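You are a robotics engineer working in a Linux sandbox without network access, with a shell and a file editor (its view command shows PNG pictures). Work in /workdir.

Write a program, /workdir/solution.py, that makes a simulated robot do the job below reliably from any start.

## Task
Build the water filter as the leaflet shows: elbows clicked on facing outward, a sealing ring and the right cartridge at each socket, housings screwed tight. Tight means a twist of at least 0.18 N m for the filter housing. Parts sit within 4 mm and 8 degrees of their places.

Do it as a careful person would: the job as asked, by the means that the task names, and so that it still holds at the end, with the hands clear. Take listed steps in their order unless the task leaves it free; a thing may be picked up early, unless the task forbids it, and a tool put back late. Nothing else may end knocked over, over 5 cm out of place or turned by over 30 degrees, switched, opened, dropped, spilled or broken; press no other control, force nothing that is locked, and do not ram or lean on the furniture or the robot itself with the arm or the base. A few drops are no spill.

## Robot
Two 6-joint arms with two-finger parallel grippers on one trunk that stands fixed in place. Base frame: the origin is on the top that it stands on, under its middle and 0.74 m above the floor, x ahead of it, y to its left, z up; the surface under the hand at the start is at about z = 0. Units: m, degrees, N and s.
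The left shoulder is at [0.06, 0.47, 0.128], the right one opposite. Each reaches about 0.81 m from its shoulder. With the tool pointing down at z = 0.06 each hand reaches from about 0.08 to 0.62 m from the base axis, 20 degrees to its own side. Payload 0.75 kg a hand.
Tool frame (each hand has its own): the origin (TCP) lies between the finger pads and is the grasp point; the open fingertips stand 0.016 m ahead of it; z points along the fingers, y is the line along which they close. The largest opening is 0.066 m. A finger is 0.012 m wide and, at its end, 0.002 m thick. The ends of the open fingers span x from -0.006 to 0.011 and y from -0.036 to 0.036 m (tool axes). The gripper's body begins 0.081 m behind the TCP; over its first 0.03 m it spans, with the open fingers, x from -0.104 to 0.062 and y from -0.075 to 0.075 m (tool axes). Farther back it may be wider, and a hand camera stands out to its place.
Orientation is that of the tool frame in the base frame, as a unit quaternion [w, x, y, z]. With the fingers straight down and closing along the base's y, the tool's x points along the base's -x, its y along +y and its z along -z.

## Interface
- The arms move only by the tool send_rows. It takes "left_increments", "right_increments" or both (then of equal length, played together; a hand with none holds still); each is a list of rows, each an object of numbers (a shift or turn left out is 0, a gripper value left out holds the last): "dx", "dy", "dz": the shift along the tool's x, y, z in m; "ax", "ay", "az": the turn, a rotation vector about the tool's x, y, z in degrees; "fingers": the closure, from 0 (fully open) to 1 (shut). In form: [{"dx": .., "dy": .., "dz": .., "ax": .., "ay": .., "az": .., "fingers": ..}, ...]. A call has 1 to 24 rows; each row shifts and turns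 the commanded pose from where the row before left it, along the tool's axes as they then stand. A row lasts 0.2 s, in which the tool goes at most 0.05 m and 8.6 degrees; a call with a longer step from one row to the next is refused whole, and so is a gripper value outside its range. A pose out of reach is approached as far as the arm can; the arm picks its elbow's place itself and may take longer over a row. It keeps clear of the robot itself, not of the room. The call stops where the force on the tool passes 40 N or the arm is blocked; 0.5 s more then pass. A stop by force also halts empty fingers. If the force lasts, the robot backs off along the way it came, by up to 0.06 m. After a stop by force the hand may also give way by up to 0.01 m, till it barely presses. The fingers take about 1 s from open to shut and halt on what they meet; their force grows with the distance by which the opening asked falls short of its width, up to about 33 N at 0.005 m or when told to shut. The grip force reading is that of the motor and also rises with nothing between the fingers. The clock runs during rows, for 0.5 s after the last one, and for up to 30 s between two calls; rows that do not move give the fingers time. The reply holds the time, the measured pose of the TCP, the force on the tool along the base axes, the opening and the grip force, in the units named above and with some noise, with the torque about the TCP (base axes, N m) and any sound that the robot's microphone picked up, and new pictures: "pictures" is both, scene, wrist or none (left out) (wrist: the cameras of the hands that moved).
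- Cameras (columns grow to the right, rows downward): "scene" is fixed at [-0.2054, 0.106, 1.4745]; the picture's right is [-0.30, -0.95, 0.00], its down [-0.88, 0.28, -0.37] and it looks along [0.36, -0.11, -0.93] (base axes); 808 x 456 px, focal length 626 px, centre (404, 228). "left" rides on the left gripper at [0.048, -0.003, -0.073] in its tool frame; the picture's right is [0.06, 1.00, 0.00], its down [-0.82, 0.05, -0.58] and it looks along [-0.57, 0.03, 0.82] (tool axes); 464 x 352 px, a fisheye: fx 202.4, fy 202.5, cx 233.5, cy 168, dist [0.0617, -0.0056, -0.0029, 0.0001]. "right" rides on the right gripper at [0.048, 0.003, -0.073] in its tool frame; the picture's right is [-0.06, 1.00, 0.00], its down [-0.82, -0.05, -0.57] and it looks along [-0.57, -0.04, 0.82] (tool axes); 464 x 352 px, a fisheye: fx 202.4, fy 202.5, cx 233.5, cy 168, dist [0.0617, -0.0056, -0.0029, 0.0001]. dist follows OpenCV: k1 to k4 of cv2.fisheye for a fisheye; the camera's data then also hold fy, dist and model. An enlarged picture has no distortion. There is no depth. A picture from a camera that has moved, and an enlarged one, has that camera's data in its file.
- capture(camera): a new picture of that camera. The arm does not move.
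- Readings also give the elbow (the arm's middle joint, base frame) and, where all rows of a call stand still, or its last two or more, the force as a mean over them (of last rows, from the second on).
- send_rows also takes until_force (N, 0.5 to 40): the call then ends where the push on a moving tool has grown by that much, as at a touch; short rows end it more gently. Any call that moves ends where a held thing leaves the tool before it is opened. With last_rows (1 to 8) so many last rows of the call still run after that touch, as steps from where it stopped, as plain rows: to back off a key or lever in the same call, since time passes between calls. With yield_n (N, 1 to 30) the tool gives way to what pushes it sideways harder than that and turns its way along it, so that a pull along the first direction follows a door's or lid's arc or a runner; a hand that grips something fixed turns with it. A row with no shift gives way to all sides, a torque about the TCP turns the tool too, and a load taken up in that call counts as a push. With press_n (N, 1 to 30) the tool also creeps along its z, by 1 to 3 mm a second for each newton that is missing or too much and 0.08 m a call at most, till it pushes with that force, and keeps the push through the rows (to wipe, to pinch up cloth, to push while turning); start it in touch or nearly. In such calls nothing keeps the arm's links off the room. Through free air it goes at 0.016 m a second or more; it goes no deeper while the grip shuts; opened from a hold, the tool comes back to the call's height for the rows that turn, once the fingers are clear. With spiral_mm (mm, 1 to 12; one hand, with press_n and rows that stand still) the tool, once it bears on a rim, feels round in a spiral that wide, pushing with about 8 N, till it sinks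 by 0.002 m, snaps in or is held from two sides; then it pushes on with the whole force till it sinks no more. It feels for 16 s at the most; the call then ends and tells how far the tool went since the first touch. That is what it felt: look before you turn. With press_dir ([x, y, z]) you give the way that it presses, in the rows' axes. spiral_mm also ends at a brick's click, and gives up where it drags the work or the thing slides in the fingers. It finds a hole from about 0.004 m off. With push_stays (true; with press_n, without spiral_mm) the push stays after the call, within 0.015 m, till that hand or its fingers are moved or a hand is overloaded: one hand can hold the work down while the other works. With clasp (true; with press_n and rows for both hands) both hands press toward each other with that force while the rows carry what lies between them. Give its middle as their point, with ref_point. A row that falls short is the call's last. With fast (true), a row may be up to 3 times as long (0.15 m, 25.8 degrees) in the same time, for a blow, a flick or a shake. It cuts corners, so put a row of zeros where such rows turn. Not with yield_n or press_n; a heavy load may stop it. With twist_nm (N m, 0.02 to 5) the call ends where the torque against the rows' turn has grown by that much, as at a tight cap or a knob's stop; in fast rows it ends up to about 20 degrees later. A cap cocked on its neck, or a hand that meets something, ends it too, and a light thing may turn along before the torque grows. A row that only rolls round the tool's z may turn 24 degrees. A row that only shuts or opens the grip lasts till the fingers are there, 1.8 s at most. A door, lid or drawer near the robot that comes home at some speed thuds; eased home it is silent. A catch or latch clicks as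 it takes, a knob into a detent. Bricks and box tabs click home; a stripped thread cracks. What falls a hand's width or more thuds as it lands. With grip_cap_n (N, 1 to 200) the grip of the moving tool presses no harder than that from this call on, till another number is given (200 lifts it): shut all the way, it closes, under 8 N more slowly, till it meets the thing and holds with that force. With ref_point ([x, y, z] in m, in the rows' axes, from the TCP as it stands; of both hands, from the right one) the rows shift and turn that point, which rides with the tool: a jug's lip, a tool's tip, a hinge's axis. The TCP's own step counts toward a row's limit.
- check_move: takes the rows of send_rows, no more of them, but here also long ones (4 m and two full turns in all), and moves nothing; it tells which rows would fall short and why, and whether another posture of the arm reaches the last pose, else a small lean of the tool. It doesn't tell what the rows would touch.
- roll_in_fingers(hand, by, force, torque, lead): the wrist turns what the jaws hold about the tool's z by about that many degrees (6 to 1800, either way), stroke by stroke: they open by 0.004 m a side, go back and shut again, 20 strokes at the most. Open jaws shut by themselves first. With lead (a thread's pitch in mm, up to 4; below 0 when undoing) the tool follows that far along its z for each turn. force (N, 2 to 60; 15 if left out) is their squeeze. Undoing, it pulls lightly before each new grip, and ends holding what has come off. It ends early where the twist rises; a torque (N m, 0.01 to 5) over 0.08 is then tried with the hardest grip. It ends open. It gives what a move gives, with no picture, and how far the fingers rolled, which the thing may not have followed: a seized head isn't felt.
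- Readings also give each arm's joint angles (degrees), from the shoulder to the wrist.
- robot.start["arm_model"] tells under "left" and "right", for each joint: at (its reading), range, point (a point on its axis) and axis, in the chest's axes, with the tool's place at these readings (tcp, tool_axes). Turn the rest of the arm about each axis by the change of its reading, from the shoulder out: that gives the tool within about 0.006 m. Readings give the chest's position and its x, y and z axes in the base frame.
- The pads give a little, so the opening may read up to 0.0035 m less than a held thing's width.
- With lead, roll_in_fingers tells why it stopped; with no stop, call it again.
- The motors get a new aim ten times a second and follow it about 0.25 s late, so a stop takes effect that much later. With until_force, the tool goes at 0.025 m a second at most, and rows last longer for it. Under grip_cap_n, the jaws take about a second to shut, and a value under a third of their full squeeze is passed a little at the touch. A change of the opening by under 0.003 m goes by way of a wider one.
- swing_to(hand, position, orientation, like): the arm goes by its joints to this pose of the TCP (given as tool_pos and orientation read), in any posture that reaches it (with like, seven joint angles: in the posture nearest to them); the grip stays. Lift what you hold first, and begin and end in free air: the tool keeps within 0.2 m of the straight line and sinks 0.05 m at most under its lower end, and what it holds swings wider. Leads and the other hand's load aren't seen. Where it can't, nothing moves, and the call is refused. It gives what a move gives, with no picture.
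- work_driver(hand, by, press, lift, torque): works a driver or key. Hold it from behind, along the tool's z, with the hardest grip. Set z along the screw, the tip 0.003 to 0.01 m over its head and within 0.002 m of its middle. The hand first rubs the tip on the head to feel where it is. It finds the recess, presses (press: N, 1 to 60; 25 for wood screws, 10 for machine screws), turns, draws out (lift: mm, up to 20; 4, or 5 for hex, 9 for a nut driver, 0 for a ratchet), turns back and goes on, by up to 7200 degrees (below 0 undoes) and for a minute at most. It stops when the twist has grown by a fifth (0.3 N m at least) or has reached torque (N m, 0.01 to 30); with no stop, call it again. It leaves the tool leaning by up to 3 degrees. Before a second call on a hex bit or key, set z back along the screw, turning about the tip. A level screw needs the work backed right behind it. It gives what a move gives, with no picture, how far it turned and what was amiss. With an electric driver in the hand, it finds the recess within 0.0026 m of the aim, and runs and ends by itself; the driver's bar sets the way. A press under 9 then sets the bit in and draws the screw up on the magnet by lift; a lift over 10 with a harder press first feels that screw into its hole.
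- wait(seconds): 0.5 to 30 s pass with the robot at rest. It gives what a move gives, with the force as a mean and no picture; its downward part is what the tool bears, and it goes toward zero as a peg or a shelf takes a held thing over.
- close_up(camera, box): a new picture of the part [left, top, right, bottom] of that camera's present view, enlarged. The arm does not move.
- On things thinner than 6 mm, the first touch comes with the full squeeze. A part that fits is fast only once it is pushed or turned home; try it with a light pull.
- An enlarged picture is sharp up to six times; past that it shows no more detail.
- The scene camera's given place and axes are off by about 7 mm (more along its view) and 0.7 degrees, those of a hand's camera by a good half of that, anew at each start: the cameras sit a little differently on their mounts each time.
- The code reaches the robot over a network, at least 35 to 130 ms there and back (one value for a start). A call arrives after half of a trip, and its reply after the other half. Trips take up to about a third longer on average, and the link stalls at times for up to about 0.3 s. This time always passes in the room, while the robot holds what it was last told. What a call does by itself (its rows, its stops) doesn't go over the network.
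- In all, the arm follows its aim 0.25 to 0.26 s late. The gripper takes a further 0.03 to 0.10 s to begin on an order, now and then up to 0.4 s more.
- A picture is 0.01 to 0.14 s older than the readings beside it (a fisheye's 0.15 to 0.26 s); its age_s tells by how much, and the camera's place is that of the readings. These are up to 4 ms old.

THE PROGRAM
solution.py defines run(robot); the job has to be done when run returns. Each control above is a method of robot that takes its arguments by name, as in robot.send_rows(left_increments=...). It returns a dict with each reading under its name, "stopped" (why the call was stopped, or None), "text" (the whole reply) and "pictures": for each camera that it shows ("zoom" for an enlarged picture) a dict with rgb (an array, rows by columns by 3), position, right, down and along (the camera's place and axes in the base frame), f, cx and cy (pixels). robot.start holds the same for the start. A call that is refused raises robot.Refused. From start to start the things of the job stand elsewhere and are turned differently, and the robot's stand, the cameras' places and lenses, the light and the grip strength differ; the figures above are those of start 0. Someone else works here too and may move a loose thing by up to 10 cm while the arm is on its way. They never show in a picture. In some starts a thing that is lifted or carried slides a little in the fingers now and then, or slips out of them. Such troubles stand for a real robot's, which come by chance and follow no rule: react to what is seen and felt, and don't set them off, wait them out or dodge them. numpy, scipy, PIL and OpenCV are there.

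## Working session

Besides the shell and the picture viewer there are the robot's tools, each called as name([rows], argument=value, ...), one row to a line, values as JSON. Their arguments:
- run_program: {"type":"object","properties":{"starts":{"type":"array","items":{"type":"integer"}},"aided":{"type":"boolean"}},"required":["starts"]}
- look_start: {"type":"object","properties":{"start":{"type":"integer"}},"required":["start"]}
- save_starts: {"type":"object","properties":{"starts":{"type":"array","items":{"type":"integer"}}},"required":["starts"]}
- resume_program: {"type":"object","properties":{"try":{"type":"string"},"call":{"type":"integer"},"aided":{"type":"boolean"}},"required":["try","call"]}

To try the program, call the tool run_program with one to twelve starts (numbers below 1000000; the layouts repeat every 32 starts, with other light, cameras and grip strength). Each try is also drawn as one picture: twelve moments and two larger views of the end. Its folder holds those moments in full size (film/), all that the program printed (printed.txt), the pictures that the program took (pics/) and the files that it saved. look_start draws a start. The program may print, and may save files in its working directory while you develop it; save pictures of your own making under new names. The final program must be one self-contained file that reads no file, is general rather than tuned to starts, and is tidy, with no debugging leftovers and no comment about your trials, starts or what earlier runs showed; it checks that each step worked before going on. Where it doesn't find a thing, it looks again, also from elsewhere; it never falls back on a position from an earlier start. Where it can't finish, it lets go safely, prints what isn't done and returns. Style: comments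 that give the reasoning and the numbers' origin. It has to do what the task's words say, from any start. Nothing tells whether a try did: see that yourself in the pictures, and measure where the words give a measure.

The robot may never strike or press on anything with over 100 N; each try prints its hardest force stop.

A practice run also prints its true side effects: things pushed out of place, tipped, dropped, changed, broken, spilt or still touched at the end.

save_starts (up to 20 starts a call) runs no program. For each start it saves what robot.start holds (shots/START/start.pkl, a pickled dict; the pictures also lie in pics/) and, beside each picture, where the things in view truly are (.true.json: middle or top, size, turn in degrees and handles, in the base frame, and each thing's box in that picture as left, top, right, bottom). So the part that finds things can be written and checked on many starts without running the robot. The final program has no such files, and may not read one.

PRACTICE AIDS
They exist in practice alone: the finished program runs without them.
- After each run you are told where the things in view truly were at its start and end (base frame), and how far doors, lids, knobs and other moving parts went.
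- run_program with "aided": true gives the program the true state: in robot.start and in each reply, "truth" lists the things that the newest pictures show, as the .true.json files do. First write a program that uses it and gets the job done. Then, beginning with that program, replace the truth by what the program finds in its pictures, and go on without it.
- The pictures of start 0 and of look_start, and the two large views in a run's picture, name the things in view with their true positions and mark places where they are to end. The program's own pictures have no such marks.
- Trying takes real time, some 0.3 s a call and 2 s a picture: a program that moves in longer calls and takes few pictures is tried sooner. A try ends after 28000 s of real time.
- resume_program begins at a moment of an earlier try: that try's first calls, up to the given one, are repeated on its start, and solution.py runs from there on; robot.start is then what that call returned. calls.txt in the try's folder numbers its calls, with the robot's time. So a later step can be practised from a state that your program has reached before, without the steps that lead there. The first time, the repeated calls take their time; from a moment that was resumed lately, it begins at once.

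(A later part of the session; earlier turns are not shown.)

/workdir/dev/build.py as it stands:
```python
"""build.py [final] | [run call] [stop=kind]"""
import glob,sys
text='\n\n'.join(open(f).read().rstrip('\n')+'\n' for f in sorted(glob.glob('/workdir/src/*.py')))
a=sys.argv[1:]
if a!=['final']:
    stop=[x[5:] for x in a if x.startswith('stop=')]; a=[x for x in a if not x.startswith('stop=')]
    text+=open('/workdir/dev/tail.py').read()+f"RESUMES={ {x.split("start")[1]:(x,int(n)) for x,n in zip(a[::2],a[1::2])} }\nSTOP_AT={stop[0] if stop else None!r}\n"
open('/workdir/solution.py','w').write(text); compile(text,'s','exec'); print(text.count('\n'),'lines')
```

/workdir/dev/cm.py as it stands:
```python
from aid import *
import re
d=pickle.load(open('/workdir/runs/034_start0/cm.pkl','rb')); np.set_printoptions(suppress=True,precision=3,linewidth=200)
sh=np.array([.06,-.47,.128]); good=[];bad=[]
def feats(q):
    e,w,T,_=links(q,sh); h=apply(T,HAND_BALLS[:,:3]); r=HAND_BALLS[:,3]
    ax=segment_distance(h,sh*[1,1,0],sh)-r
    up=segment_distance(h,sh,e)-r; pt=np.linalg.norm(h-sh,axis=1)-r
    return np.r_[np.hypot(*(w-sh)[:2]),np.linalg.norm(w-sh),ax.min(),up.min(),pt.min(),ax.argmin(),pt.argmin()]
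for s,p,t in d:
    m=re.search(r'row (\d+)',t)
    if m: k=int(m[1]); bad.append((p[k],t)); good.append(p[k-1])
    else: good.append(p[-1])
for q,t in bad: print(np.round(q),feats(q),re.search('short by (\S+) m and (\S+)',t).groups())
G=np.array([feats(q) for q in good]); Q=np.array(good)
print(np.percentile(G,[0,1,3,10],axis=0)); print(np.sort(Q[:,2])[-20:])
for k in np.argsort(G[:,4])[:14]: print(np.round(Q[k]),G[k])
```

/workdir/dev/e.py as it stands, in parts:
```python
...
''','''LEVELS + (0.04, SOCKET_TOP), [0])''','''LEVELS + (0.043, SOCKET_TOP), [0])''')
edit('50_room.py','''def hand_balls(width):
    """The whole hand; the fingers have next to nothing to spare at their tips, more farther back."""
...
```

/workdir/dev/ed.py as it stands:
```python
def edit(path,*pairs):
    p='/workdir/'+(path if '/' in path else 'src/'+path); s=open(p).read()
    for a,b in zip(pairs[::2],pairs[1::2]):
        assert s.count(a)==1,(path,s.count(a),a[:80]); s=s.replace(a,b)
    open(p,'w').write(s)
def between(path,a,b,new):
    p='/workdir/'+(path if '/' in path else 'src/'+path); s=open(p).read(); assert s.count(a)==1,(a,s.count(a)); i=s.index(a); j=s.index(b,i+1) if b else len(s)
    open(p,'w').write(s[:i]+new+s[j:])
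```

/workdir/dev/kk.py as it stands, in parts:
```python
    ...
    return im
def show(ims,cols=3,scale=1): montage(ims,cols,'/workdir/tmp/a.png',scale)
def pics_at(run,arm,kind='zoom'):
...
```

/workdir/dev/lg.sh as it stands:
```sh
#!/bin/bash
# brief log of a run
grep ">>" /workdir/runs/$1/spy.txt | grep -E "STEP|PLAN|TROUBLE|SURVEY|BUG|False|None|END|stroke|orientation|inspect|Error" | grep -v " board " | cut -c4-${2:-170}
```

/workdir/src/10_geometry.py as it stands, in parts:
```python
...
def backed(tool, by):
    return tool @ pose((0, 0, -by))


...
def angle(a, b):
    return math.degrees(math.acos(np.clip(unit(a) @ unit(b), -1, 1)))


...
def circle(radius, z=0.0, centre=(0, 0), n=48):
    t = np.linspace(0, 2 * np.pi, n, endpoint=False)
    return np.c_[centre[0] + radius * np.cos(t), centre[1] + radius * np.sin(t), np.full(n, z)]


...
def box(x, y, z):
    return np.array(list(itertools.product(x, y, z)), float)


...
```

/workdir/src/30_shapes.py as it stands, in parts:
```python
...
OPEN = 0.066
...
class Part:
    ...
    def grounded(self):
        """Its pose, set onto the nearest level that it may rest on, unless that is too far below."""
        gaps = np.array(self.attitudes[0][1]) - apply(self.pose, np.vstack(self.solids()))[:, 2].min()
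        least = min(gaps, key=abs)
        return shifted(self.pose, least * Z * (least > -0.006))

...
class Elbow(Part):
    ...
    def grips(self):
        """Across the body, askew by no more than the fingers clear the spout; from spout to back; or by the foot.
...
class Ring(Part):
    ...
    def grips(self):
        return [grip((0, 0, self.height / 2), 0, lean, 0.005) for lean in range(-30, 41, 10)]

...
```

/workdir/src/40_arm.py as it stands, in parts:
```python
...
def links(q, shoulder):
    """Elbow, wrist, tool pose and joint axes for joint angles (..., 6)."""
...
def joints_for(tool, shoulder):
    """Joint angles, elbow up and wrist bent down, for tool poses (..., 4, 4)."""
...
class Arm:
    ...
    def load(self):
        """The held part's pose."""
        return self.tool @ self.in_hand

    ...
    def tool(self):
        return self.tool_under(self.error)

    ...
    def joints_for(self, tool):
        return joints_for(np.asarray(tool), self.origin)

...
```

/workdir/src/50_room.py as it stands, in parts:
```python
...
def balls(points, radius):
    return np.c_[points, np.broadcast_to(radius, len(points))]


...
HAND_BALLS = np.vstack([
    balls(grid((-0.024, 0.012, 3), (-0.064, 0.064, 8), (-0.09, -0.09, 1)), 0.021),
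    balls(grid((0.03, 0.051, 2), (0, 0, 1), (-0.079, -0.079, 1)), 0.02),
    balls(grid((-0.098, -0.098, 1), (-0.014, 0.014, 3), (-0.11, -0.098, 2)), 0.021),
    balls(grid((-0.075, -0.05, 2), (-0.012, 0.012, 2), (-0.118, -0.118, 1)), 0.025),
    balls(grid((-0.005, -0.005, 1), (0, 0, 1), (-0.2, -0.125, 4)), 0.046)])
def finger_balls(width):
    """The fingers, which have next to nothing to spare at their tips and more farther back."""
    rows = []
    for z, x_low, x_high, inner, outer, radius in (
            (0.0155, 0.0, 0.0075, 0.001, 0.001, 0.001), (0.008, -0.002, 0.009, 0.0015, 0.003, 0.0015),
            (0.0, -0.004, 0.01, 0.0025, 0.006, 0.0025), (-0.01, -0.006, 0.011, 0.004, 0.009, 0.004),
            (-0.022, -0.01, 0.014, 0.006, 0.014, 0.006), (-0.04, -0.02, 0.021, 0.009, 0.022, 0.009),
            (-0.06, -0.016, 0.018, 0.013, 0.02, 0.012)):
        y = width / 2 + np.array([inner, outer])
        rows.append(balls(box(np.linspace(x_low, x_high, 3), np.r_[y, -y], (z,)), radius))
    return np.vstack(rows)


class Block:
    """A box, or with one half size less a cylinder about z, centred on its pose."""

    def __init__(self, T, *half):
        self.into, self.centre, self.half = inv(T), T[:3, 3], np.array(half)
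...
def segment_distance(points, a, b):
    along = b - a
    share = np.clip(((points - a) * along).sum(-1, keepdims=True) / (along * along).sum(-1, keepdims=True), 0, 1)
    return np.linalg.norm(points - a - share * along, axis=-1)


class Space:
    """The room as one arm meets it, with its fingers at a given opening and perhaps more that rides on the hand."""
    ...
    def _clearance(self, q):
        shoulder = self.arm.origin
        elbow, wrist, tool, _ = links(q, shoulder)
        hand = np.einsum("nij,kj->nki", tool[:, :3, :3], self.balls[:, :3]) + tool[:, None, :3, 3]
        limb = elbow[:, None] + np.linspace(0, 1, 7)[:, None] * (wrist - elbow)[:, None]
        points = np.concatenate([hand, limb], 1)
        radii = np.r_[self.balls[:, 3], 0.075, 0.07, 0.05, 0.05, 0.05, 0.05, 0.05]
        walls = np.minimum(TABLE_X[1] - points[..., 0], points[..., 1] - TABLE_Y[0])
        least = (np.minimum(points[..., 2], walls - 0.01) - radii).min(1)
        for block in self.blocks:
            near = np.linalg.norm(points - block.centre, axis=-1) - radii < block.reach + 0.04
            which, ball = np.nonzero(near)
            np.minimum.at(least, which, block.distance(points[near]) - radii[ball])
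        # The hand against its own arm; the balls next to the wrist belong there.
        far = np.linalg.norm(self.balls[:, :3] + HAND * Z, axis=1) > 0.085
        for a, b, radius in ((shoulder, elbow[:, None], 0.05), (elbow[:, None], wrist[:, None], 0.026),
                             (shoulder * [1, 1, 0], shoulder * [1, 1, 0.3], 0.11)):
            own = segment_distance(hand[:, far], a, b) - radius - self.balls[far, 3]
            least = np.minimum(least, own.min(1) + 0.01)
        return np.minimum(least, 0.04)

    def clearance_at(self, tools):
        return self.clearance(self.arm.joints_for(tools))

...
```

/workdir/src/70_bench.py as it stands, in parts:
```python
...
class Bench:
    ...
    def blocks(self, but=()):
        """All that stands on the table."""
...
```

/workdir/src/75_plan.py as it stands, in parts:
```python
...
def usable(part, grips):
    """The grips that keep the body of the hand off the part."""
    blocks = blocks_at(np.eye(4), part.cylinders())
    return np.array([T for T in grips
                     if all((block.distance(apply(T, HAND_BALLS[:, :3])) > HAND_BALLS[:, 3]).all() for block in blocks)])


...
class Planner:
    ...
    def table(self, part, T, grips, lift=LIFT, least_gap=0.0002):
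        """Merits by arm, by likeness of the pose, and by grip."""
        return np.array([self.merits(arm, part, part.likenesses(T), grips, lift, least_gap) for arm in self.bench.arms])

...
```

```bash
cd /workdir/dev; cat >> cm.py <<'EOF'
import matplotlib; matplotlib.use('Agg'); import matplotlib.pyplot as plt
B=np.array([q for q,t in bad]); fig,ax=plt.subplots(2,3,figsize=(16,10)); ax=ax.ravel()
def rz_(Q,back):
    e,w,T,_=links(Q,sh); p=T[:,:3,3]-back*T[:,:3,2]-sh*[1,1,0]; return np.hypot(p[:,0],p[:,1]),p[:,2]
for a,back in zip(ax,(0,0.1,0.2)):
    a.plot(*rz_(Q,back),'g.',ms=3); a.plot(*rz_(B,back),'ro'); a.set_xlim(0,.35); a.set_ylim(0,.35); a.set_title(str(back))
for a,(i,j) in zip(ax[3:],((1,2),(2,4),(4,5))):
    a.plot(Q[:,i],Q[:,j],'g.',ms=3); a.plot(B[:,i],B[:,j],'ro'); a.set_title(f'{i} {j}')
plt.tight_layout(); plt.savefig('/workdir/tmp/a.png',dpi=70)
EOF
python3 cm.py >/dev/null 2>&1; ls -la ../tmp/a.png; python3 -c "import matplotlib"
```

```text
-rw-r--r-- 1 agent agent 1020828 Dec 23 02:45 ../tmp/a.pngTraceback (most recent call last):
  File "<string>", line 1, in <module>
    import matplotlib
ModuleNotFoundError: No module named 'matplotlib'
```

```bash
cd /workdir/dev; sed -i '/^import matplotlib/,$d' cm.py; cat >> cm.py <<'EOF'
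B=np.array([q for q,t in bad])
def rz_(Q,back):
    e,w,T,_=links(Q,sh); p=T[:,:3,3]-back*T[:,:3,2]-sh*[1,1,0]; return np.c_[np.hypot(p[:,0],p[:,1]),p[:,2]]
def plot(g,b,lo,hi):
    im=np.full((400,400,3),255,np.uint8); lo=np.array(lo);hi=np.array(hi)
    for P,c,r in ((g,(0,150,0),2),(b,(0,0,255),4)):
        for u in (P-lo)/(hi-lo)*400: cv2.circle(im,(int(u[0]),400-int(u[1])),r,c,-1)
    cv2.rectangle(im,(0,0),(399,399),(0,0,0)); return im
top=[plot(rz_(Q,k),rz_(B,k),(0,0),(.35,.35)) for k in (0,.1,.2)]
bot=[plot(Q[:,[1,2]],B[:,[1,2]],(-70,110),(40,170)),plot(Q[:,[2,4]],B[:,[2,4]],(110,0),(170,125)),plot(Q[:,[4,5]],B[:,[4,5]],(0,-170),(125,170))]
cv2.imwrite('/workdir/tmp/a.png',np.vstack([np.hstack(top),np.hstack(bot)]))
EOF
python3 cm.py >/dev/null 2>&1
```

```text
(no output)
```

View /workdir/tmp/a.png

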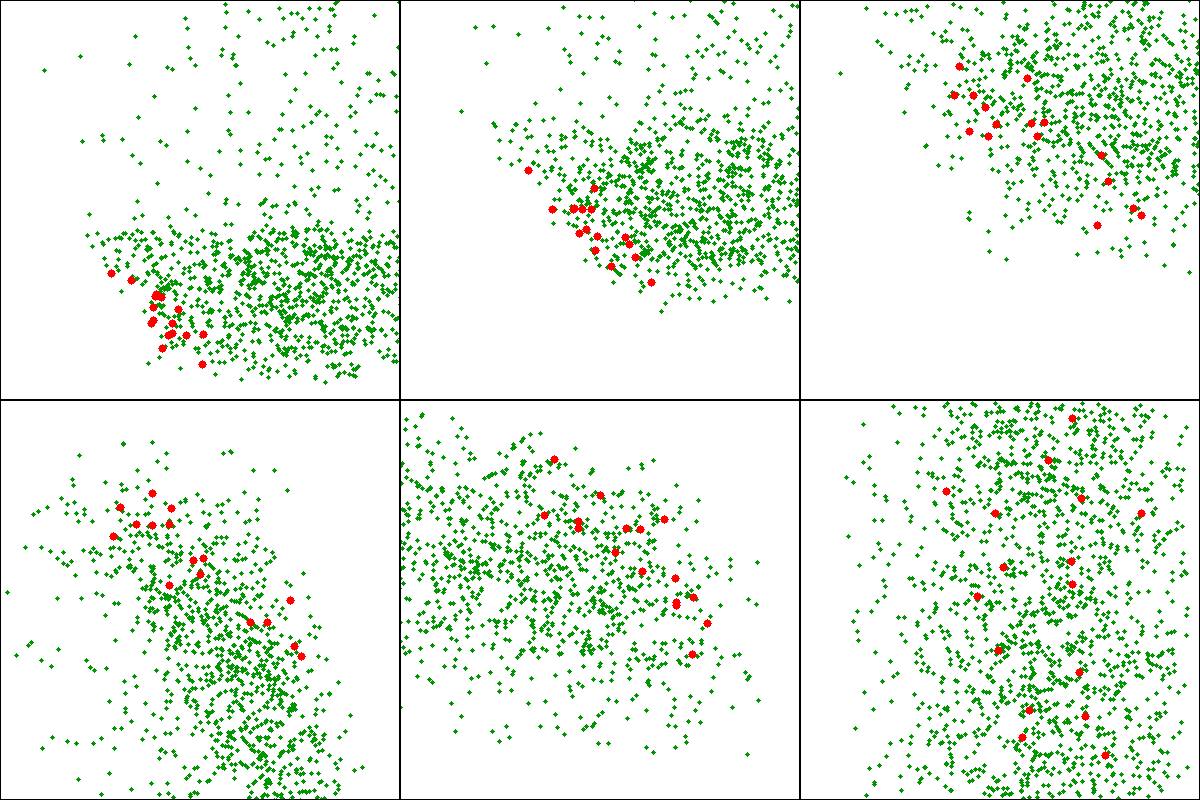

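```bash
cd /workdir/dev; sed -i '/^B=np.array/,$d; /^for q,t in bad: print/,$d' cm.py; cat >> cm.py <<'EOF'
Q=np.array(good); B=np.array([q for q,t in bad]); BL=np.vstack([finger_balls(OPEN),HAND_BALLS])
def f(Q,z0,z1,off,bl):
    T=links(Q,sh)[2]; h=np.einsum("nij,kj->nki",T[:,:3,:3],bl[:,:3])+T[:,None,:3,3]; a=sh*[1,1,0]+off
    return (segment_distance(h,a+z0*Z,a+z1*Z)-bl[:,3]).min(1)
res=[]
for name,bl in (('all',BL),('hand',HAND_BALLS),('fing',finger_balls(OPEN))):
  for z0,z1 in ((-.05,-.049),(0,.001),(0,.038),(0.03,0.031),(.05,.051),(0,.07)):
    for off in itertools.product((-.03,-.015,0,.015,.03),(0,),(0,)):
        b=f(B,z0,z1,off,bl); g=f(Q,z0,z1,off,bl); res.append(((g<b.max()).sum(),name,z0,z1,off,np.round([b.min(),b.max(),g.min()],3)))
for r in sorted(res,key=lambda r:r[0])[:8]: print(r)
print([r for r in res if r[1:5]==('all',0,.038,(0,0,0))], np.sort(f(B,0,.038,0,BL)))
EOF
python3 cm.py 2>/dev/null
```

```text
(np.int64(25), 'fing', 0, 0.001, (0, 0, 0), array([0.123, 0.136, 0.114]))
(np.int64(30), 'fing', 0, 0.001, (-0.015, 0, 0), array([0.124, 0.145, 0.127]))
(np.int64(31), 'fing', 0.03, 0.031, (0, 0, 0), array([0.106, 0.121, 0.105]))
(np.int64(32), 'all', 0, 0.001, (0, 0, 0), array([0.123, 0.136, 0.114]))
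(np.int64(32), 'fing', 0, 0.038, (0, 0, 0), array([0.101, 0.117, 0.1  ]))
(np.int64(40), 'all', 0, 0.001, (-0.015, 0, 0), array([0.124, 0.145, 0.126]))
(np.int64(41), 'fing', 0.03, 0.031, (-0.015, 0, 0), array([0.112, 0.132, 0.106]))
(np.int64(42), 'all', 0.03, 0.031, (0, 0, 0), array([0.106, 0.121, 0.104]))
[(np.int64(45), 'all', 0, 0.038, (0, 0, 0), array([0.101, 0.117, 0.1  ]))] [0.101 0.107 0.107 0.108 0.109 0.11  0.11  0.11  0.112 0.116 0.116 0.116 0.116 0.117 0.117 0.117]
```

```bash
cd /workdir/dev; sed -i '/^res=\[\]/,$d' cm.py; cat >> cm.py <<'EOF'
res=[]
for w in (0,.02,.036,.05):
 for zs in ((0.016,),(0,),(-.02,),(0.016,-.04),(0.016,-.08),(0,-.09)):
  bl=balls(box((0,),(-w,w),zs),0)
  for z0,z1 in ((-.05,-.049),(0,.001),(0,.038),(0.03,0.031)):
        b=f(B,z0,z1,0,bl); g=f(Q,z0,z1,0,bl); res.append(((g<b.max()).sum(),w,zs,z0,z1,np.round([b.min(),b.max(),g.min()],3)))
for r in sorted(res,key=lambda r:r[0])[:8]: print(r)
EOF
python3 cm.py 2>/dev/null
```

```text
(np.int64(41), 0.02, (-0.02,), 0, 0.001, array([0.152, 0.173, 0.148]))
(np.int64(43), 0.02, (0,), -0.05, -0.049, array([0.171, 0.192, 0.152]))
(np.int64(43), 0.02, (0, -0.09), -0.05, -0.049, array([0.171, 0.192, 0.152]))
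(np.int64(46), 0.036, (0,), -0.05, -0.049, array([0.159, 0.186, 0.152]))
(np.int64(46), 0.036, (0, -0.09), -0.05, -0.049, array([0.159, 0.186, 0.152]))
(np.int64(49), 0, (-0.02,), -0.05, -0.049, array([0.19 , 0.216, 0.172]))
(np.int64(49), 0.036, (0.016,), -0.05, -0.049, array([0.151, 0.176, 0.137]))
(np.int64(49), 0.036, (0.016, -0.04), -0.05, -0.049, array([0.151, 0.176, 0.137]))
```

```bash
cd /workdir/dev; cat > e1.py <<'EOF'
from ed import *
edit('50_room.py',
'''        for a, b, radius in ((shoulder, elbow[:, None], 0.05), (elbow[:, None], wrist[:, None], 0.026),
                             (shoulder * [1, 1, 0], shoulder * [1, 1, 0.3], 0.11)):
            own = segment_distance(hand[:, far], a, b) - radius - self.balls[far, 3]
            least = np.minimum(least, own.min(1) + 0.01)
        return np.minimum(least, 0.04)
''',
'''        for a, b, radius in ((shoulder, elbow[:, None], 0.04), (elbow[:, None], wrist[:, None], 0.016)):
            least = np.minimum(least, (segment_distance(hand[:, far], a, b) - radius - self.balls[far, 3]).min(1))
        # By check_move, the robot keeps the hand, taken as wide open, up to 0.136 m from the arm's foot.
        foot = np.einsum("nji,nj->ni", tool[:, :3, :3], shoulder * [1, 1, 0] - tool[:, :3, 3])
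        stand = np.linalg.norm(foot[:, None] - OPEN_HAND[:, :3], axis=-1) - OPEN_HAND[:, 3] - 0.138
        return np.minimum(np.minimum(least, stand.min(1)), 0.04)
''',
'''    return np.vstack(rows)


class Block:''','''    return np.vstack(rows)


OPEN_HAND = np.vstack([finger_balls(OPEN), HAND_BALLS])


class Block:''')
EOF
python3 e1.py; python3 build.py; (python3 pl1.py 0 1 4 2 7 9 > ../tmp/p1.txt &  python3 pl1.py 5 10 11 16 19 > ../tmp/p2.txt; wait); cat ../tmp/p1.txt ../tmp/p2.txt | cut -c1-200
```

```text
2742 lines
0 be/6.9r40>U2.1r10 | ge 2.1r0 | sr 3.2l1 | sr 3.9l9 | sr 3.2l1 | sc 1.6l10 | cc 1.5l0 | mc 1.5l0 | fh 1.6r10 | fh 1.6r10 | fh/6.8r18
1 be/7.4r30>U2.1l0 | ge/13.6r30[7s]>L7.1l40>U2.5r10 | sr 3.7l10 | sr 3.7l9 | sr 3.7l10 | mc 1.7l9 | cc 1.8l19 | sc 1.8l19 | fh 1.6r0 | fh 1.6r0 | fh/4.7r10
4 be/9.0r5[7s]>L5.9l40 | ge/10.5r40[7s]>L5.6r40 | sr 4.3l19 | sr 3.2l1 | sr 3.9l10 | mc 2.2l29 | cc 1.6l9 | sc 1.6l9 | fh 1.6r10 | fh/11.2r36[7s]>L3.8r30 | fh 1.8r20
2 be 2.1r10 | ge 2.1r0 | sr 5.6l30 | sr 3.9l10 | sr 3.2l0 | mc 2.8l40 | cc/3.9l15 | sc 1.6l10 | fh 2.2r30 | fh 1.6r10 | fh 1.6r10
7 be 2.1r0 | ge 2.3r0 | sr 3.7l10 | sr 4.0l10 | sr 3.7l11 | sc 1.8l19 | cc/4.0l27 | mc 1.5l1 | fh 1.8r19 | fh 1.5r1 | fh 1.5r0
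9 be 2.1r0 | ge 3.0r20 | sr 3.7l9 | sr 3.2l2 | sr 3.2l1 | sc 1.8l19 | cc 1.6l8 | mc/3.5l35 | fh 2.0r19 | fh 1.6r9 | fh 1.5r0
5 be 2.1r0 | ge/10.1r5[6s]>L7.0r40>U2.4r20 | sr 3.7l9 | sr 3.2l1 | sr 3.2l1 | sc 1.8l19 | cc 1.6l9 | mc 1.6l9 | fh 2.8r40 | fh 1.8r20 | fh 1.5r0
10 be/6.7r40>U2.1r0 | ge 2.5r20 | sr 3.1l1 | sr 3.2l0 | sr 3.7l9 | sc 1.6l1 | cc 1.6l10 | mc/4.0l27 | fh 1.6r9 | fh 1.5r0 | fh 1.5r1
11 be 2.6r0 | ge 2.1r10 | sr 3.2l1 | sr 3.2l1 | sr 3.1l1 | sc/4.3l29 | cc 1.6l9 | mc 1.6l9 | fh/6.6r19 | fh 1.6r10 | fh/5.3r1[5s]>L3.8r30
16 be 2.4r20 | ge 2.1r0 | sr 4.3l19 | sr 4.4l20 | sr 4.8l19 | mc/4.8l19 | cc 2.2l30 | sc 2.3l29 | fh/5.3r0>L3.8r40 | fh 1.6r10 | fh 1.6r0
19 be 2.1r0 | ge 2.6r10 | sr 4.3l9 | sr 3.3l0 | sr 3.1l1 | sc 2.2l20 | cc/4.6l20 | mc 1.6l9 | fh/5.8r18 | fh 1.6r9 | fh 1.6r9
```

```bash
cd /workdir/dev; sed -i 's/^OPEN_HAND = .*/OPEN_FINGERS = finger_balls(OPEN)/; s/OPEN_HAND/OPEN_FINGERS/g; s/the robot keeps the hand, taken as wide open/the robot keeps the fingers, taken as wide open/' ../src/50_room.py; python3 build.py;  (python3 pl1.py 1 4 > ../tmp/p1.txt &  python3 pl1.py 5 > ../tmp/p2.txt; wait); cat ../tmp/p1.txt ../tmp/p2.txt | cut -c1-100; cat > t8.py <<'EOF'
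from sv2 import *
b=pickle.load(open(f'/workdir/tmp/bench4.pkl','rb')); P=Planner(b); p=b.elbows[0]; print(p.middle,p.tilt, np.round(p.pose,3))
g=usable(p,p.grips()); t=P.table(p,p.grounded(),g)
for k in np.argsort(-t.ravel())[:12]:
    a,l,i=np.unravel_index(k,t.shape); T=p.grounded()@g[i]; print(a,round(t[a,l,i],2),'lean',round(angle(T[:3,2],-Z)),'grip',round(angle(g[i][:3,2],-Z)),np.round(b.arms[a].joints_for(T)), Space(b.arms[a],b.blocks([p]),p.opening).clearance_at([T,backed(T,.055)]).round(4))
EOF
python3 t8.py
```

```text
2742 lines
1 be/7.4r30[5s]>U2.1l0 | ge/10.3r0[8s]>L7.1l40>U2.5r10 | sr 3.7l10 | sr 3.7l9 | sr 3.7l10 | mc 1.7l9
4 be/7.5r30>U2.1r0 | ge/10.5r40[5s]>L5.6r40 | sr 4.3l19 | sr 3.2l1 | sr 3.9l10 | mc 2.2l29 | cc 1.6l
5 be 2.1r0 | ge/7.7r40[5s]>U2.4r20 | sr 3.7l9 | sr 3.2l1 | sr 3.2l1 | sc 1.8l19 | cc 1.6l9 | mc 1.6l
[ 0.19914106 -0.26530608  0.00520665] 100.83638406410115 [[-0.421  0.154 -0.894  0.216]
 [ 0.906  0.114 -0.407 -0.262]
 [ 0.039 -0.981 -0.188  0.008]
 [ 0.     0.     0.     1.   ]]
1 1.44 lean 3 grip 100 [ 59.  -4. 139.  -4.  46.  38.] [0.0056 0.04  ]
1 1.43 lean 3 grip 100 [  60.   -4.  140.   -4.   46. -141.] [0.0056 0.04  ]
1 1.36 lean 10 grip 110 [  56.    1.  134.    3.   55. -150.] [0.005 0.04 ]
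1 1.34 lean 11 grip 90 [ 65.  -8. 145. -15.  38.  52.] [0.0049 0.04  ]
1 1.22 lean 10 grip 110 [ 55.   2. 133.   3.  55.  29.] [0.0052 0.04  ]
1 1.17 lean 11 grip 90 [  66.   -9.  146.  -15.   38. -127.] [0.0052 0.04  ]
1 1.14 lean 7 grip 100 [ 52.  -7. 142.   9.  41.  19.] [0.0038 0.04  ]
1 1.14 lean 21 grip 80 [ 72. -11. 150. -33.  32.  74.] [0.0042 0.0291]
1 1.08 lean 19 grip 120 [ 47.   8. 125.  10.  64.  15.] [0.0069 0.0188]
1 1.03 lean 13 grip 90 [ 57. -12. 149.   1.  30.  31.] [0.0031 0.0332]
1 1.01 lean 19 grip 120 [  52.    7.  128.    7.   64. -156.] [0.0043 0.04  ]
1 0.92 lean 12 grip 110 [ 49.  -0. 136.  13.  51.  13.] [0.0035 0.04  ]
```

run_program(starts=[33,34,40,44])

```text
start 33: the program ran to its end; ended at 1094 s after 546 calls; force stops 0; side effects: none; picture: runs/035_start33/film.png
truly, at the start (base frame, m): filter base middle [0.221, -0.072, 0.027], turned -172.0 degrees; sealing ring middle [0.289, 0.381, 0.023], turned 80.0 degrees; sediment cartridge middle [0.42, 0.282, 0.065], turned -113.0 degrees; sealing ring middle [0.274, 0.301, 0.023], turned 80.0 degrees; carbon cartridge middle [0.383, 0.135, 0.053], turned 43.0 degrees; sealing ring middle [0.259, 0.22, 0.023], turned 80.0 degrees; membrane cartridge middle [0.434, 0.357, 0.065], turned 6.0 degrees; filter housing middle [0.445, -0.163, 0.027], turned 2.0 degrees; filter housing middle [0.309, -0.324, 0.075], turned -14.0 degrees; filter housing middle [0.407, -0.406, 0.075], turned 106.0 degrees; blue elbow middle [0.242, -0.192, 0.009], turned 6.0 degrees; green elbow middle [0.199, -0.361, 0.009], turned -171.0 degrees; ribbed board middle [0.343, 0.288, 0.014], turned -100.0 degrees; leaflet middle [0.62, -0.039, 0.133], turned -89.0 degrees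; peg board middle [0.348, -0.363, 0.012], turned -91.0 degrees
truly, at the end (base frame, m): filter base middle [0.22, -0.069, 0.027], turned -170.0 degrees; sealing ring middle [0.289, 0.381, 0.023], turned 80.0 degrees; sediment cartridge middle [0.42, 0.282, 0.065], turned -113.0 degrees; sealing ring middle [0.274, 0.301, 0.023], turned 80.0 degrees; carbon cartridge middle [0.383, 0.135, 0.053], turned 43.0 degrees; sealing ring middle [0.259, 0.22, 0.023], turned 80.0 degrees; membrane cartridge middle [0.434, 0.357, 0.065], turned 6.0 degrees; filter housing middle [0.445, -0.163, 0.027], turned 2.0 degrees; filter housing middle [0.309, -0.324, 0.075], turned -14.0 degrees; filter housing middle [0.407, -0.406, 0.075], turned 106.0 degrees; blue elbow middle [0.326, -0.004, 0.046], turned -172.0 degrees; green elbow middle [0.114, 0.153, 0.012], turned 127.0 degrees; peg board middle [0.348, -0.363, 0.012], turned -91.0 degrees; ribbed board middle [0.343, 0.288, 0.014], turned -100.0 degrees; folded t-shirt middle [0.325, 0.7, 0.03], turned -89.0 degrees; folded t-shirt middle [0.333, 0.703, 0.01], turned -91.0 degrees
Setback: the blue elbow did not click.
Setback: the green elbow is not where it was.
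Setback: the green elbow is not where it was.
Setback: the green elbow is not where it was.
Setback: the green elbow is not where it was.
Setback: the green elbow is not where it was.
Giving up: 5 attempts at a step have failed.
Not done: green elbow, sealing ring, sealing ring, sealing ring, sediment cartridge, carbon cartridge, membrane cartridge, filter housing, filter housing, filter housing.

start 34: the program ran to its end; ended at 1217 s after 728 calls; force stops 0; side effects: none; picture: runs/035_start34/film.png
truly, at the start (base frame, m): filter base middle [0.32, -0.042, 0.027], turned -90.0 degrees; sealing ring middle [0.291, 0.365, 0.023], turned 78.0 degrees; sediment cartridge middle [0.333, 0.249, 0.065], turned -145.0 degrees; sealing ring middle [0.273, 0.285, 0.023], turned 78.0 degrees; carbon cartridge middle [0.374, 0.112, 0.041], turned -36.0 degrees; sealing ring middle [0.256, 0.205, 0.023], turned 78.0 degrees; membrane cartridge middle [0.371, 0.362, 0.065], turned 98.0 degrees; filter housing middle [0.388, -0.237, 0.075], turned 94.0 degrees; filter housing middle [0.32, -0.27, 0.075], turned 92.0 degrees; filter housing middle [0.371, -0.446, 0.075], turned -7.0 degrees; blue elbow middle [0.203, -0.216, 0.016], turned -156.0 degrees; green elbow middle [0.236, -0.384, 0.028], turned 38.0 degrees; ribbed board middle [0.342, 0.27, 0.014], turned -102.0 degrees; leaflet middle [0.629, -0.111, 0.133], turned -90.0 degrees; peg board middle [0.354, -0.326, 0.012], turned -86.0 degrees
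truly, at the end (base frame, m): filter base middle [0.32, -0.042, 0.027], turned -90.0 degrees; sealing ring middle [0.34, 0.044, 0.033], turned 34.0 degrees; sediment cartridge middle [0.339, 0.044, 0.083], turned -159.0 degrees; sealing ring middle [0.34, -0.041, 0.033], turned 111.0 degrees; carbon cartridge middle [0.34, -0.042, 0.083], turned -71.0 degrees; sealing ring middle [0.339, -0.128, 0.033], turned -34.0 degrees; membrane cartridge middle [0.341, -0.128, 0.083], turned -75.0 degrees; filter housing middle [0.339, 0.045, 0.097], turned 104.0 degrees; filter housing middle [0.34, -0.041, 0.097], turned 73.0 degrees; filter housing middle [0.34, -0.127, 0.097], turned -102.0 degrees; blue elbow middle [0.273, 0.073, 0.046], turned -89.0 degrees; green elbow middle [0.275, -0.157, 0.046], turned -90.0 degrees; peg board middle [0.354, -0.326, 0.012], turned -86.0 degrees; ribbed board middle [0.342, 0.271, 0.014], turned -102.0 degrees; folded t-shirt middle [0.325, 0.7, 0.03], turned -89.0 degrees; red t-shirt middle [0.114, 0.692, 0.02], its own corners (two of the hem, then the upper outer ends) [[0.07, 0.713, 0.001], [0.101, 0.709, 0.002], [0.052, 0.722, 0.003], [0.144, 0.638, 0.001]], the middle of its top edge [0.121, 0.761, 0.002], 28% lying open
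The filter is built.

start 40: the program ran to its end; ended at 1556 s after 918 calls; force stops 0; side effects: none; picture: runs/035_start40/film.png
truly, at the start (base frame, m): filter base middle [0.32, -0.009, 0.027], turned -19.0 degrees; sealing ring middle [0.262, 0.334, 0.023], turned 93.0 degrees; sediment cartridge middle [0.342, 0.241, 0.065], turned 144.0 degrees; sealing ring middle [0.267, 0.252, 0.023], turned 93.0 degrees; carbon cartridge middle [0.386, 0.148, 0.065], turned 93.0 degrees; sealing ring middle [0.271, 0.17, 0.023], turned 93.0 degrees; membrane cartridge middle [0.419, 0.338, 0.065], turned 176.0 degrees; filter housing middle [0.406, -0.223, 0.075], turned 120.0 degrees; filter housing middle [0.473, -0.332, 0.075], turned 8.0 degrees; filter housing middle [0.513, -0.481, 0.027], turned -146.0 degrees; blue elbow middle [0.243, -0.266, 0.028], turned 126.0 degrees; green elbow middle [0.275, -0.315, 0.028], turned 104.0 degrees; ribbed board middle [0.337, 0.256, 0.014], turned -87.0 degrees; peg board middle [0.349, -0.312, 0.012], turned -84.0 degrees; leaflet middle [0.616, 0.0, 0.133], turned -93.0 degrees
truly, at the end (base frame, m): filter base middle [0.32, -0.009, 0.027], turned -18.0 degrees; sealing ring middle [0.407, -0.016, 0.033], turned -62.0 degrees; sediment cartridge middle [0.244, 0.036, 0.083], turned -128.0 degrees; sealing ring middle [0.245, 0.037, 0.033], turned 154.0 degrees; carbon cartridge middle [0.326, 0.009, 0.083], turned -135.0 degrees; sealing ring middle [0.326, 0.011, 0.033], turned 14.0 degrees; membrane cartridge middle [0.408, -0.017, 0.083], turned -97.0 degrees; filter housing middle [0.408, -0.017, 0.097], turned 155.0 degrees; filter housing middle [0.326, 0.01, 0.097],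 turned 108.0 degrees; filter housing middle [0.244, 0.037, 0.097], turned -9.0 degrees; blue elbow middle [0.196, -0.017, 0.046], turned -17.0 degrees; green elbow middle [0.415, -0.088, 0.046], turned -17.0 degrees; peg board middle [0.347, -0.311, 0.012], turned -83.0 degrees; ribbed board middle [0.337, 0.256, 0.014], turned -87.0 degrees; folded t-shirt middle [0.326, 0.7, 0.03], turned -89.0 degrees; folded t-shirt middle [0.334, 0.703, 0.01], turned -91.0 degrees
Setback: the filter housing sits badly in the hand.
Setback: the filter housing has slipped out of the fingers.
Setback: the filter housing has slipped out of the fingers.
The filter is built.

start 44: the program ran to its end; ended at 609 s after 344 calls; force stops 0; side effects: none; picture: runs/035_start44/film.png
truly, at the start (base frame, m): filter base middle [0.243, -0.003, 0.027], turned -167.0 degrees; sealing ring middle [0.295, 0.389, 0.023], turned 68.0 degrees; sediment cartridge middle [0.4, 0.252, 0.065], turned 132.0 degrees; sealing ring middle [0.265, 0.313, 0.023], turned 68.0 degrees; carbon cartridge middle [0.368, 0.155, 0.065], turned 120.0 degrees; sealing ring middle [0.234, 0.237, 0.023], turned 68.0 degrees; membrane cartridge middle [0.364, 0.337, 0.065], turned -11.0 degrees; filter housing middle [0.313, -0.3, 0.075], turned -132.0 degrees; filter housing middle [0.396, -0.337, 0.075], turned 90.0 degrees; filter housing middle [0.338, -0.552, 0.027], turned 2.0 degrees; blue elbow middle [0.188, -0.224, 0.016], turned -74.0 degrees; green elbow middle [0.205, -0.345, 0.016], turned 114.0 degrees; leaflet middle [0.611, -0.068, 0.133], turned -90.0 degrees; ribbed board middle [0.33, 0.287, 0.014], turned -112.0 degrees; peg board middle [0.356, -0.337,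 0.012], turned -90.0 degrees
truly, at the end (base frame, m): filter base middle [0.243, -0.002, 0.027], turned -167.0 degrees; sealing ring middle [0.296, 0.389, 0.023], turned 68.0 degrees; sediment cartridge middle [0.4, 0.252, 0.065], turned 132.0 degrees; sealing ring middle [0.261, 0.313, 0.023], turned 67.0 degrees; carbon cartridge middle [0.368, 0.154, 0.065], turned 120.0 degrees; sealing ring middle [0.331, -0.003, 0.033], turned 81.0 degrees; membrane cartridge middle [0.364, 0.337, 0.065], turned -11.0 degrees; filter housing middle [0.313, -0.3, 0.075], turned -132.0 degrees; filter housing middle [0.396, -0.337, 0.075], turned 90.0 degrees; filter housing middle [0.338, -0.552, 0.027], turned 2.0 degrees; blue elbow middle [0.345, 0.068, 0.046], turned -168.0 degrees; green elbow middle [0.12, 0.017, 0.046], turned -167.0 degrees; peg board middle [0.356, -0.337, 0.012], turned -90.0 degrees; ribbed board middle [0.33, 0.286, 0.014], turned -112.0 degrees; folded t-shirt middle [0.326, 0.7, 0.03], turned -89.0 degrees; folded t-shirt middle [0.334, 0.703, 0.01], turned -91.0 degrees
Setback: the blue elbow was not seen in the hand.
Setback: the green elbow is not where it was.
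Setback: the sealing ring sits badly in the hand.
Setback: the sealing ring sits badly in the hand.
Setback: the sealing ring sits badly in the hand.
Setback: the sealing ring sits badly in the hand.
Setback: the sealing ring sits badly in the hand.
Giving up: 5 attempts at a step have failed.
The left hand could not be cleared: the sealing ring sits badly in the hand.
Not done: sealing ring, sealing ring, sediment cartridge, carbon cartridge, membrane cartridge, filter housing, filter housing, filter housing.
```

```bash
cd /workdir/dev; for s in 33 44; do ./lg.sh 035_start$s 150; done
```

```text
76 SURVEY 15s missing [] leaflet True [True, True] base [221.8 -71.6] -170.9
76 STEP blue elbow t=115.8 real=239 cpu=19
84 orientation 0.91 3
84 inspect blue elbow [-0.3 -0.2 -1.1]mm [ 6.3 -7.9  0. ]deg tilt 94 mid [ 247.9 -189.5    6.6]
84 PLAN blue elbow [ 247.9 -189.5    6.6] tilt 94 cost 8.6 right lean 4 grip 90 [ 6.2 13.  25.1] stage [123.   82.9   9.3] 90 6s
111 PLAN blue elbow [139.6  89.6   7.4] tilt 92 cost 5.9 left lean 52 grip 40 [ 6.4 10.6 30.1]  5s
152 TROUBLE the blue elbow did not click
241 SURVEY 37s missing [] leaflet True [True, True] base [222.4 -68.4] -169.7
241 STEP blue elbow t=434.4 real=784 cpu=87
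247 orientation 0.91 3
247 inspect blue elbow [-2.8  0.2  0.2]mm [ 0.5  9.2 -1.2]deg tilt 0 mid [143.6  93.8  16.1]
247 PLAN blue elbow [143.6  93.8  16.1] tilt 0 cost 2.1 left lean 0 grip 0 [ 2.9  0.6 30.5]  1s
282 STEP green elbow t=515.5 real=893 cpu=100
291 orientation 0.92 3
291 inspect green elbow [ 2.1  1.4 -5.5]mm [-18.8   3.1  -6.4]deg tilt 94 mid [ 210.4 -362.1   12. ]
291 PLAN green elbow [ 210.4 -362.1   12. ] tilt 94 cost 10.6 right lean 7 grip 90 [  3.  -11.5  15.5] stage [149.5  71.9   9.3] 90 7s
294 PLAN green elbow [ 208.8 -360.3    9.5] tilt 94 cost 10.6 right lean 7 grip 90 [  3.  -11.5  15.5] stage [149.5  71.9   9.3] 90 6s
317 PLAN green elbow [142.4  90.3   6.1] tilt 92 cost 7.1 left lean 42 grip 50 [ 6.6 -8.  32.8] stage [142.5  83.9   0. ] 0 4s
321 PLAN green elbow [141.5  87.2   9.3] tilt 92 cost 7.1 left lean 42 grip 50 [ 6.6 -8.  32.8] stage [142.5  83.9   0. ] 0 4s
344 PLAN green elbow [140.1  87.3  19.4] tilt 2 cost 2.5 right lean 10 grip 10 [-4.5 -1.  29.8]  1s
351 see False sup 0.08 n11 [0. 0. 0.]mm [0. 0. 0.]deg
351 TROUBLE the green elbow is not where it was
392 SURVEY 12s missing [] leaflet True [True, True] base [220.4 -68.1] -169.4
392 STEP green elbow t=733.2 real=1149 cpu=146
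399 orientation 0.49 3
399 TROUBLE the green elbow is not where it was
439 SURVEY 16s missing [] leaflet True [True, True] base [221.4 -67.9] -169.4
439 STEP green elbow t=835.5 real=1270 cpu=174
446 orientation 0.5 3
446 TROUBLE the green elbow is not where it was
486 SURVEY 17s missing [] leaflet True [True, True] base [221.4 -68.4] -169.3
486 STEP green elbow t=942.0 real=1411 cpu=203
494 orientation 0.5 3
494 TROUBLE the green elbow is not where it was
534 SURVEY 13s missing [] leaflet True [True, True] base [221.5 -69. ] -169.5
534 STEP green elbow t=1044.9 real=1540 cpu=225
541 orientation 0.46 3
541 TROUBLE the green elbow is not where it was
541 TROUBLE 5 attempts at a step have failed
546 END t=1093.9 real=1605 cpu=237
76 SURVEY 15s missing [] leaflet True [True, True] base [244.9  -4.9] -166.1
76 STEP blue elbow t=119.2 real=243 cpu=19
82 orientation 0.89 3
82 inspect blue elbow [ 2.8  0.6 -0.3]mm [ 1.9 -9.5 -0.2]deg tilt 2 mid [ 191.7 -230.2   13.6]
82 PLAN blue elbow [ 191.7 -230.2   13.6] tilt 2 cost 2.3 right lean 12 grip 10 [ 1.3  0.3 30.9]  0s
99 held False sup 0.67 n60 x8 tool-in-part [0. 0. 0.] [0. 0. 0.] w 0.0175 
99 TROUBLE the blue elbow was not seen in the hand
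150 SURVEY 12s missing [] leaflet True [True, True] base [245.6  -4.1] -166.2
150 STEP blue elbow t=259.5 real=507 cpu=46
157 orientation 0.92 3
157 inspect blue elbow [-1.2 -3.8 -0.2]mm [-12.3   3.7   3.7]deg tilt 0 mid [ 111.3 -224.9   17.7]
157 PLAN blue elbow [ 111.3 -224.9   17.7] tilt 0 cost 2.5 right lean 20 grip 20 [-0.4  0.1 31. ]  1s
191 STEP green elbow t=340.6 real=644 cpu=63
200 orientation 0.19 3
200 TROUBLE the green elbow is not where it was
240 SURVEY 14s missing [] leaflet True [True, True] base [245.1  -4.2] -166.3
240 STEP green elbow t=434.6 real=767 cpu=91
247 orientation 0.86 3
247 inspect green elbow [-0.  -0.8  5.2]mm [-9.9 16.3  2.3]deg tilt 91 mid [ 218.  -279.5   10. ]
247 PLAN green elbow [ 218.  -279.5   10. ] tilt 91 cost 8.7 right lean 32 grip 60 [11.1  9.5 31.2]  6s
282 STEP sealing ring t=524.3 real=889 cpu=110
282 PLAN sealing ring [235.  235.9  22.2] tilt 1 cost 3.2 left lean 1 grip 0 [ 3.  0. 14.]  1s
324 STEP sealing ring t=575.4 real=966 cpu=114
324 PLAN sealing ring [265.3 313.   22.6] tilt 1 cost 3.2 left lean 1 grip 0 [ 3.  0. 14.]  1s
337 TROUBLE the sealing ring sits badly in the hand
337 TROUBLE the sealing ring sits badly in the hand
337 TROUBLE the sealing ring sits badly in the hand
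337 TROUBLE the sealing ring sits badly in the hand
337 TROUBLE the sealing ring sits badly in the hand
337 TROUBLE 5 attempts at a step have failed
337 TROUBLE the sealing ring sits badly in the hand
344 END t=609.2 real=1006 cpu=118
```

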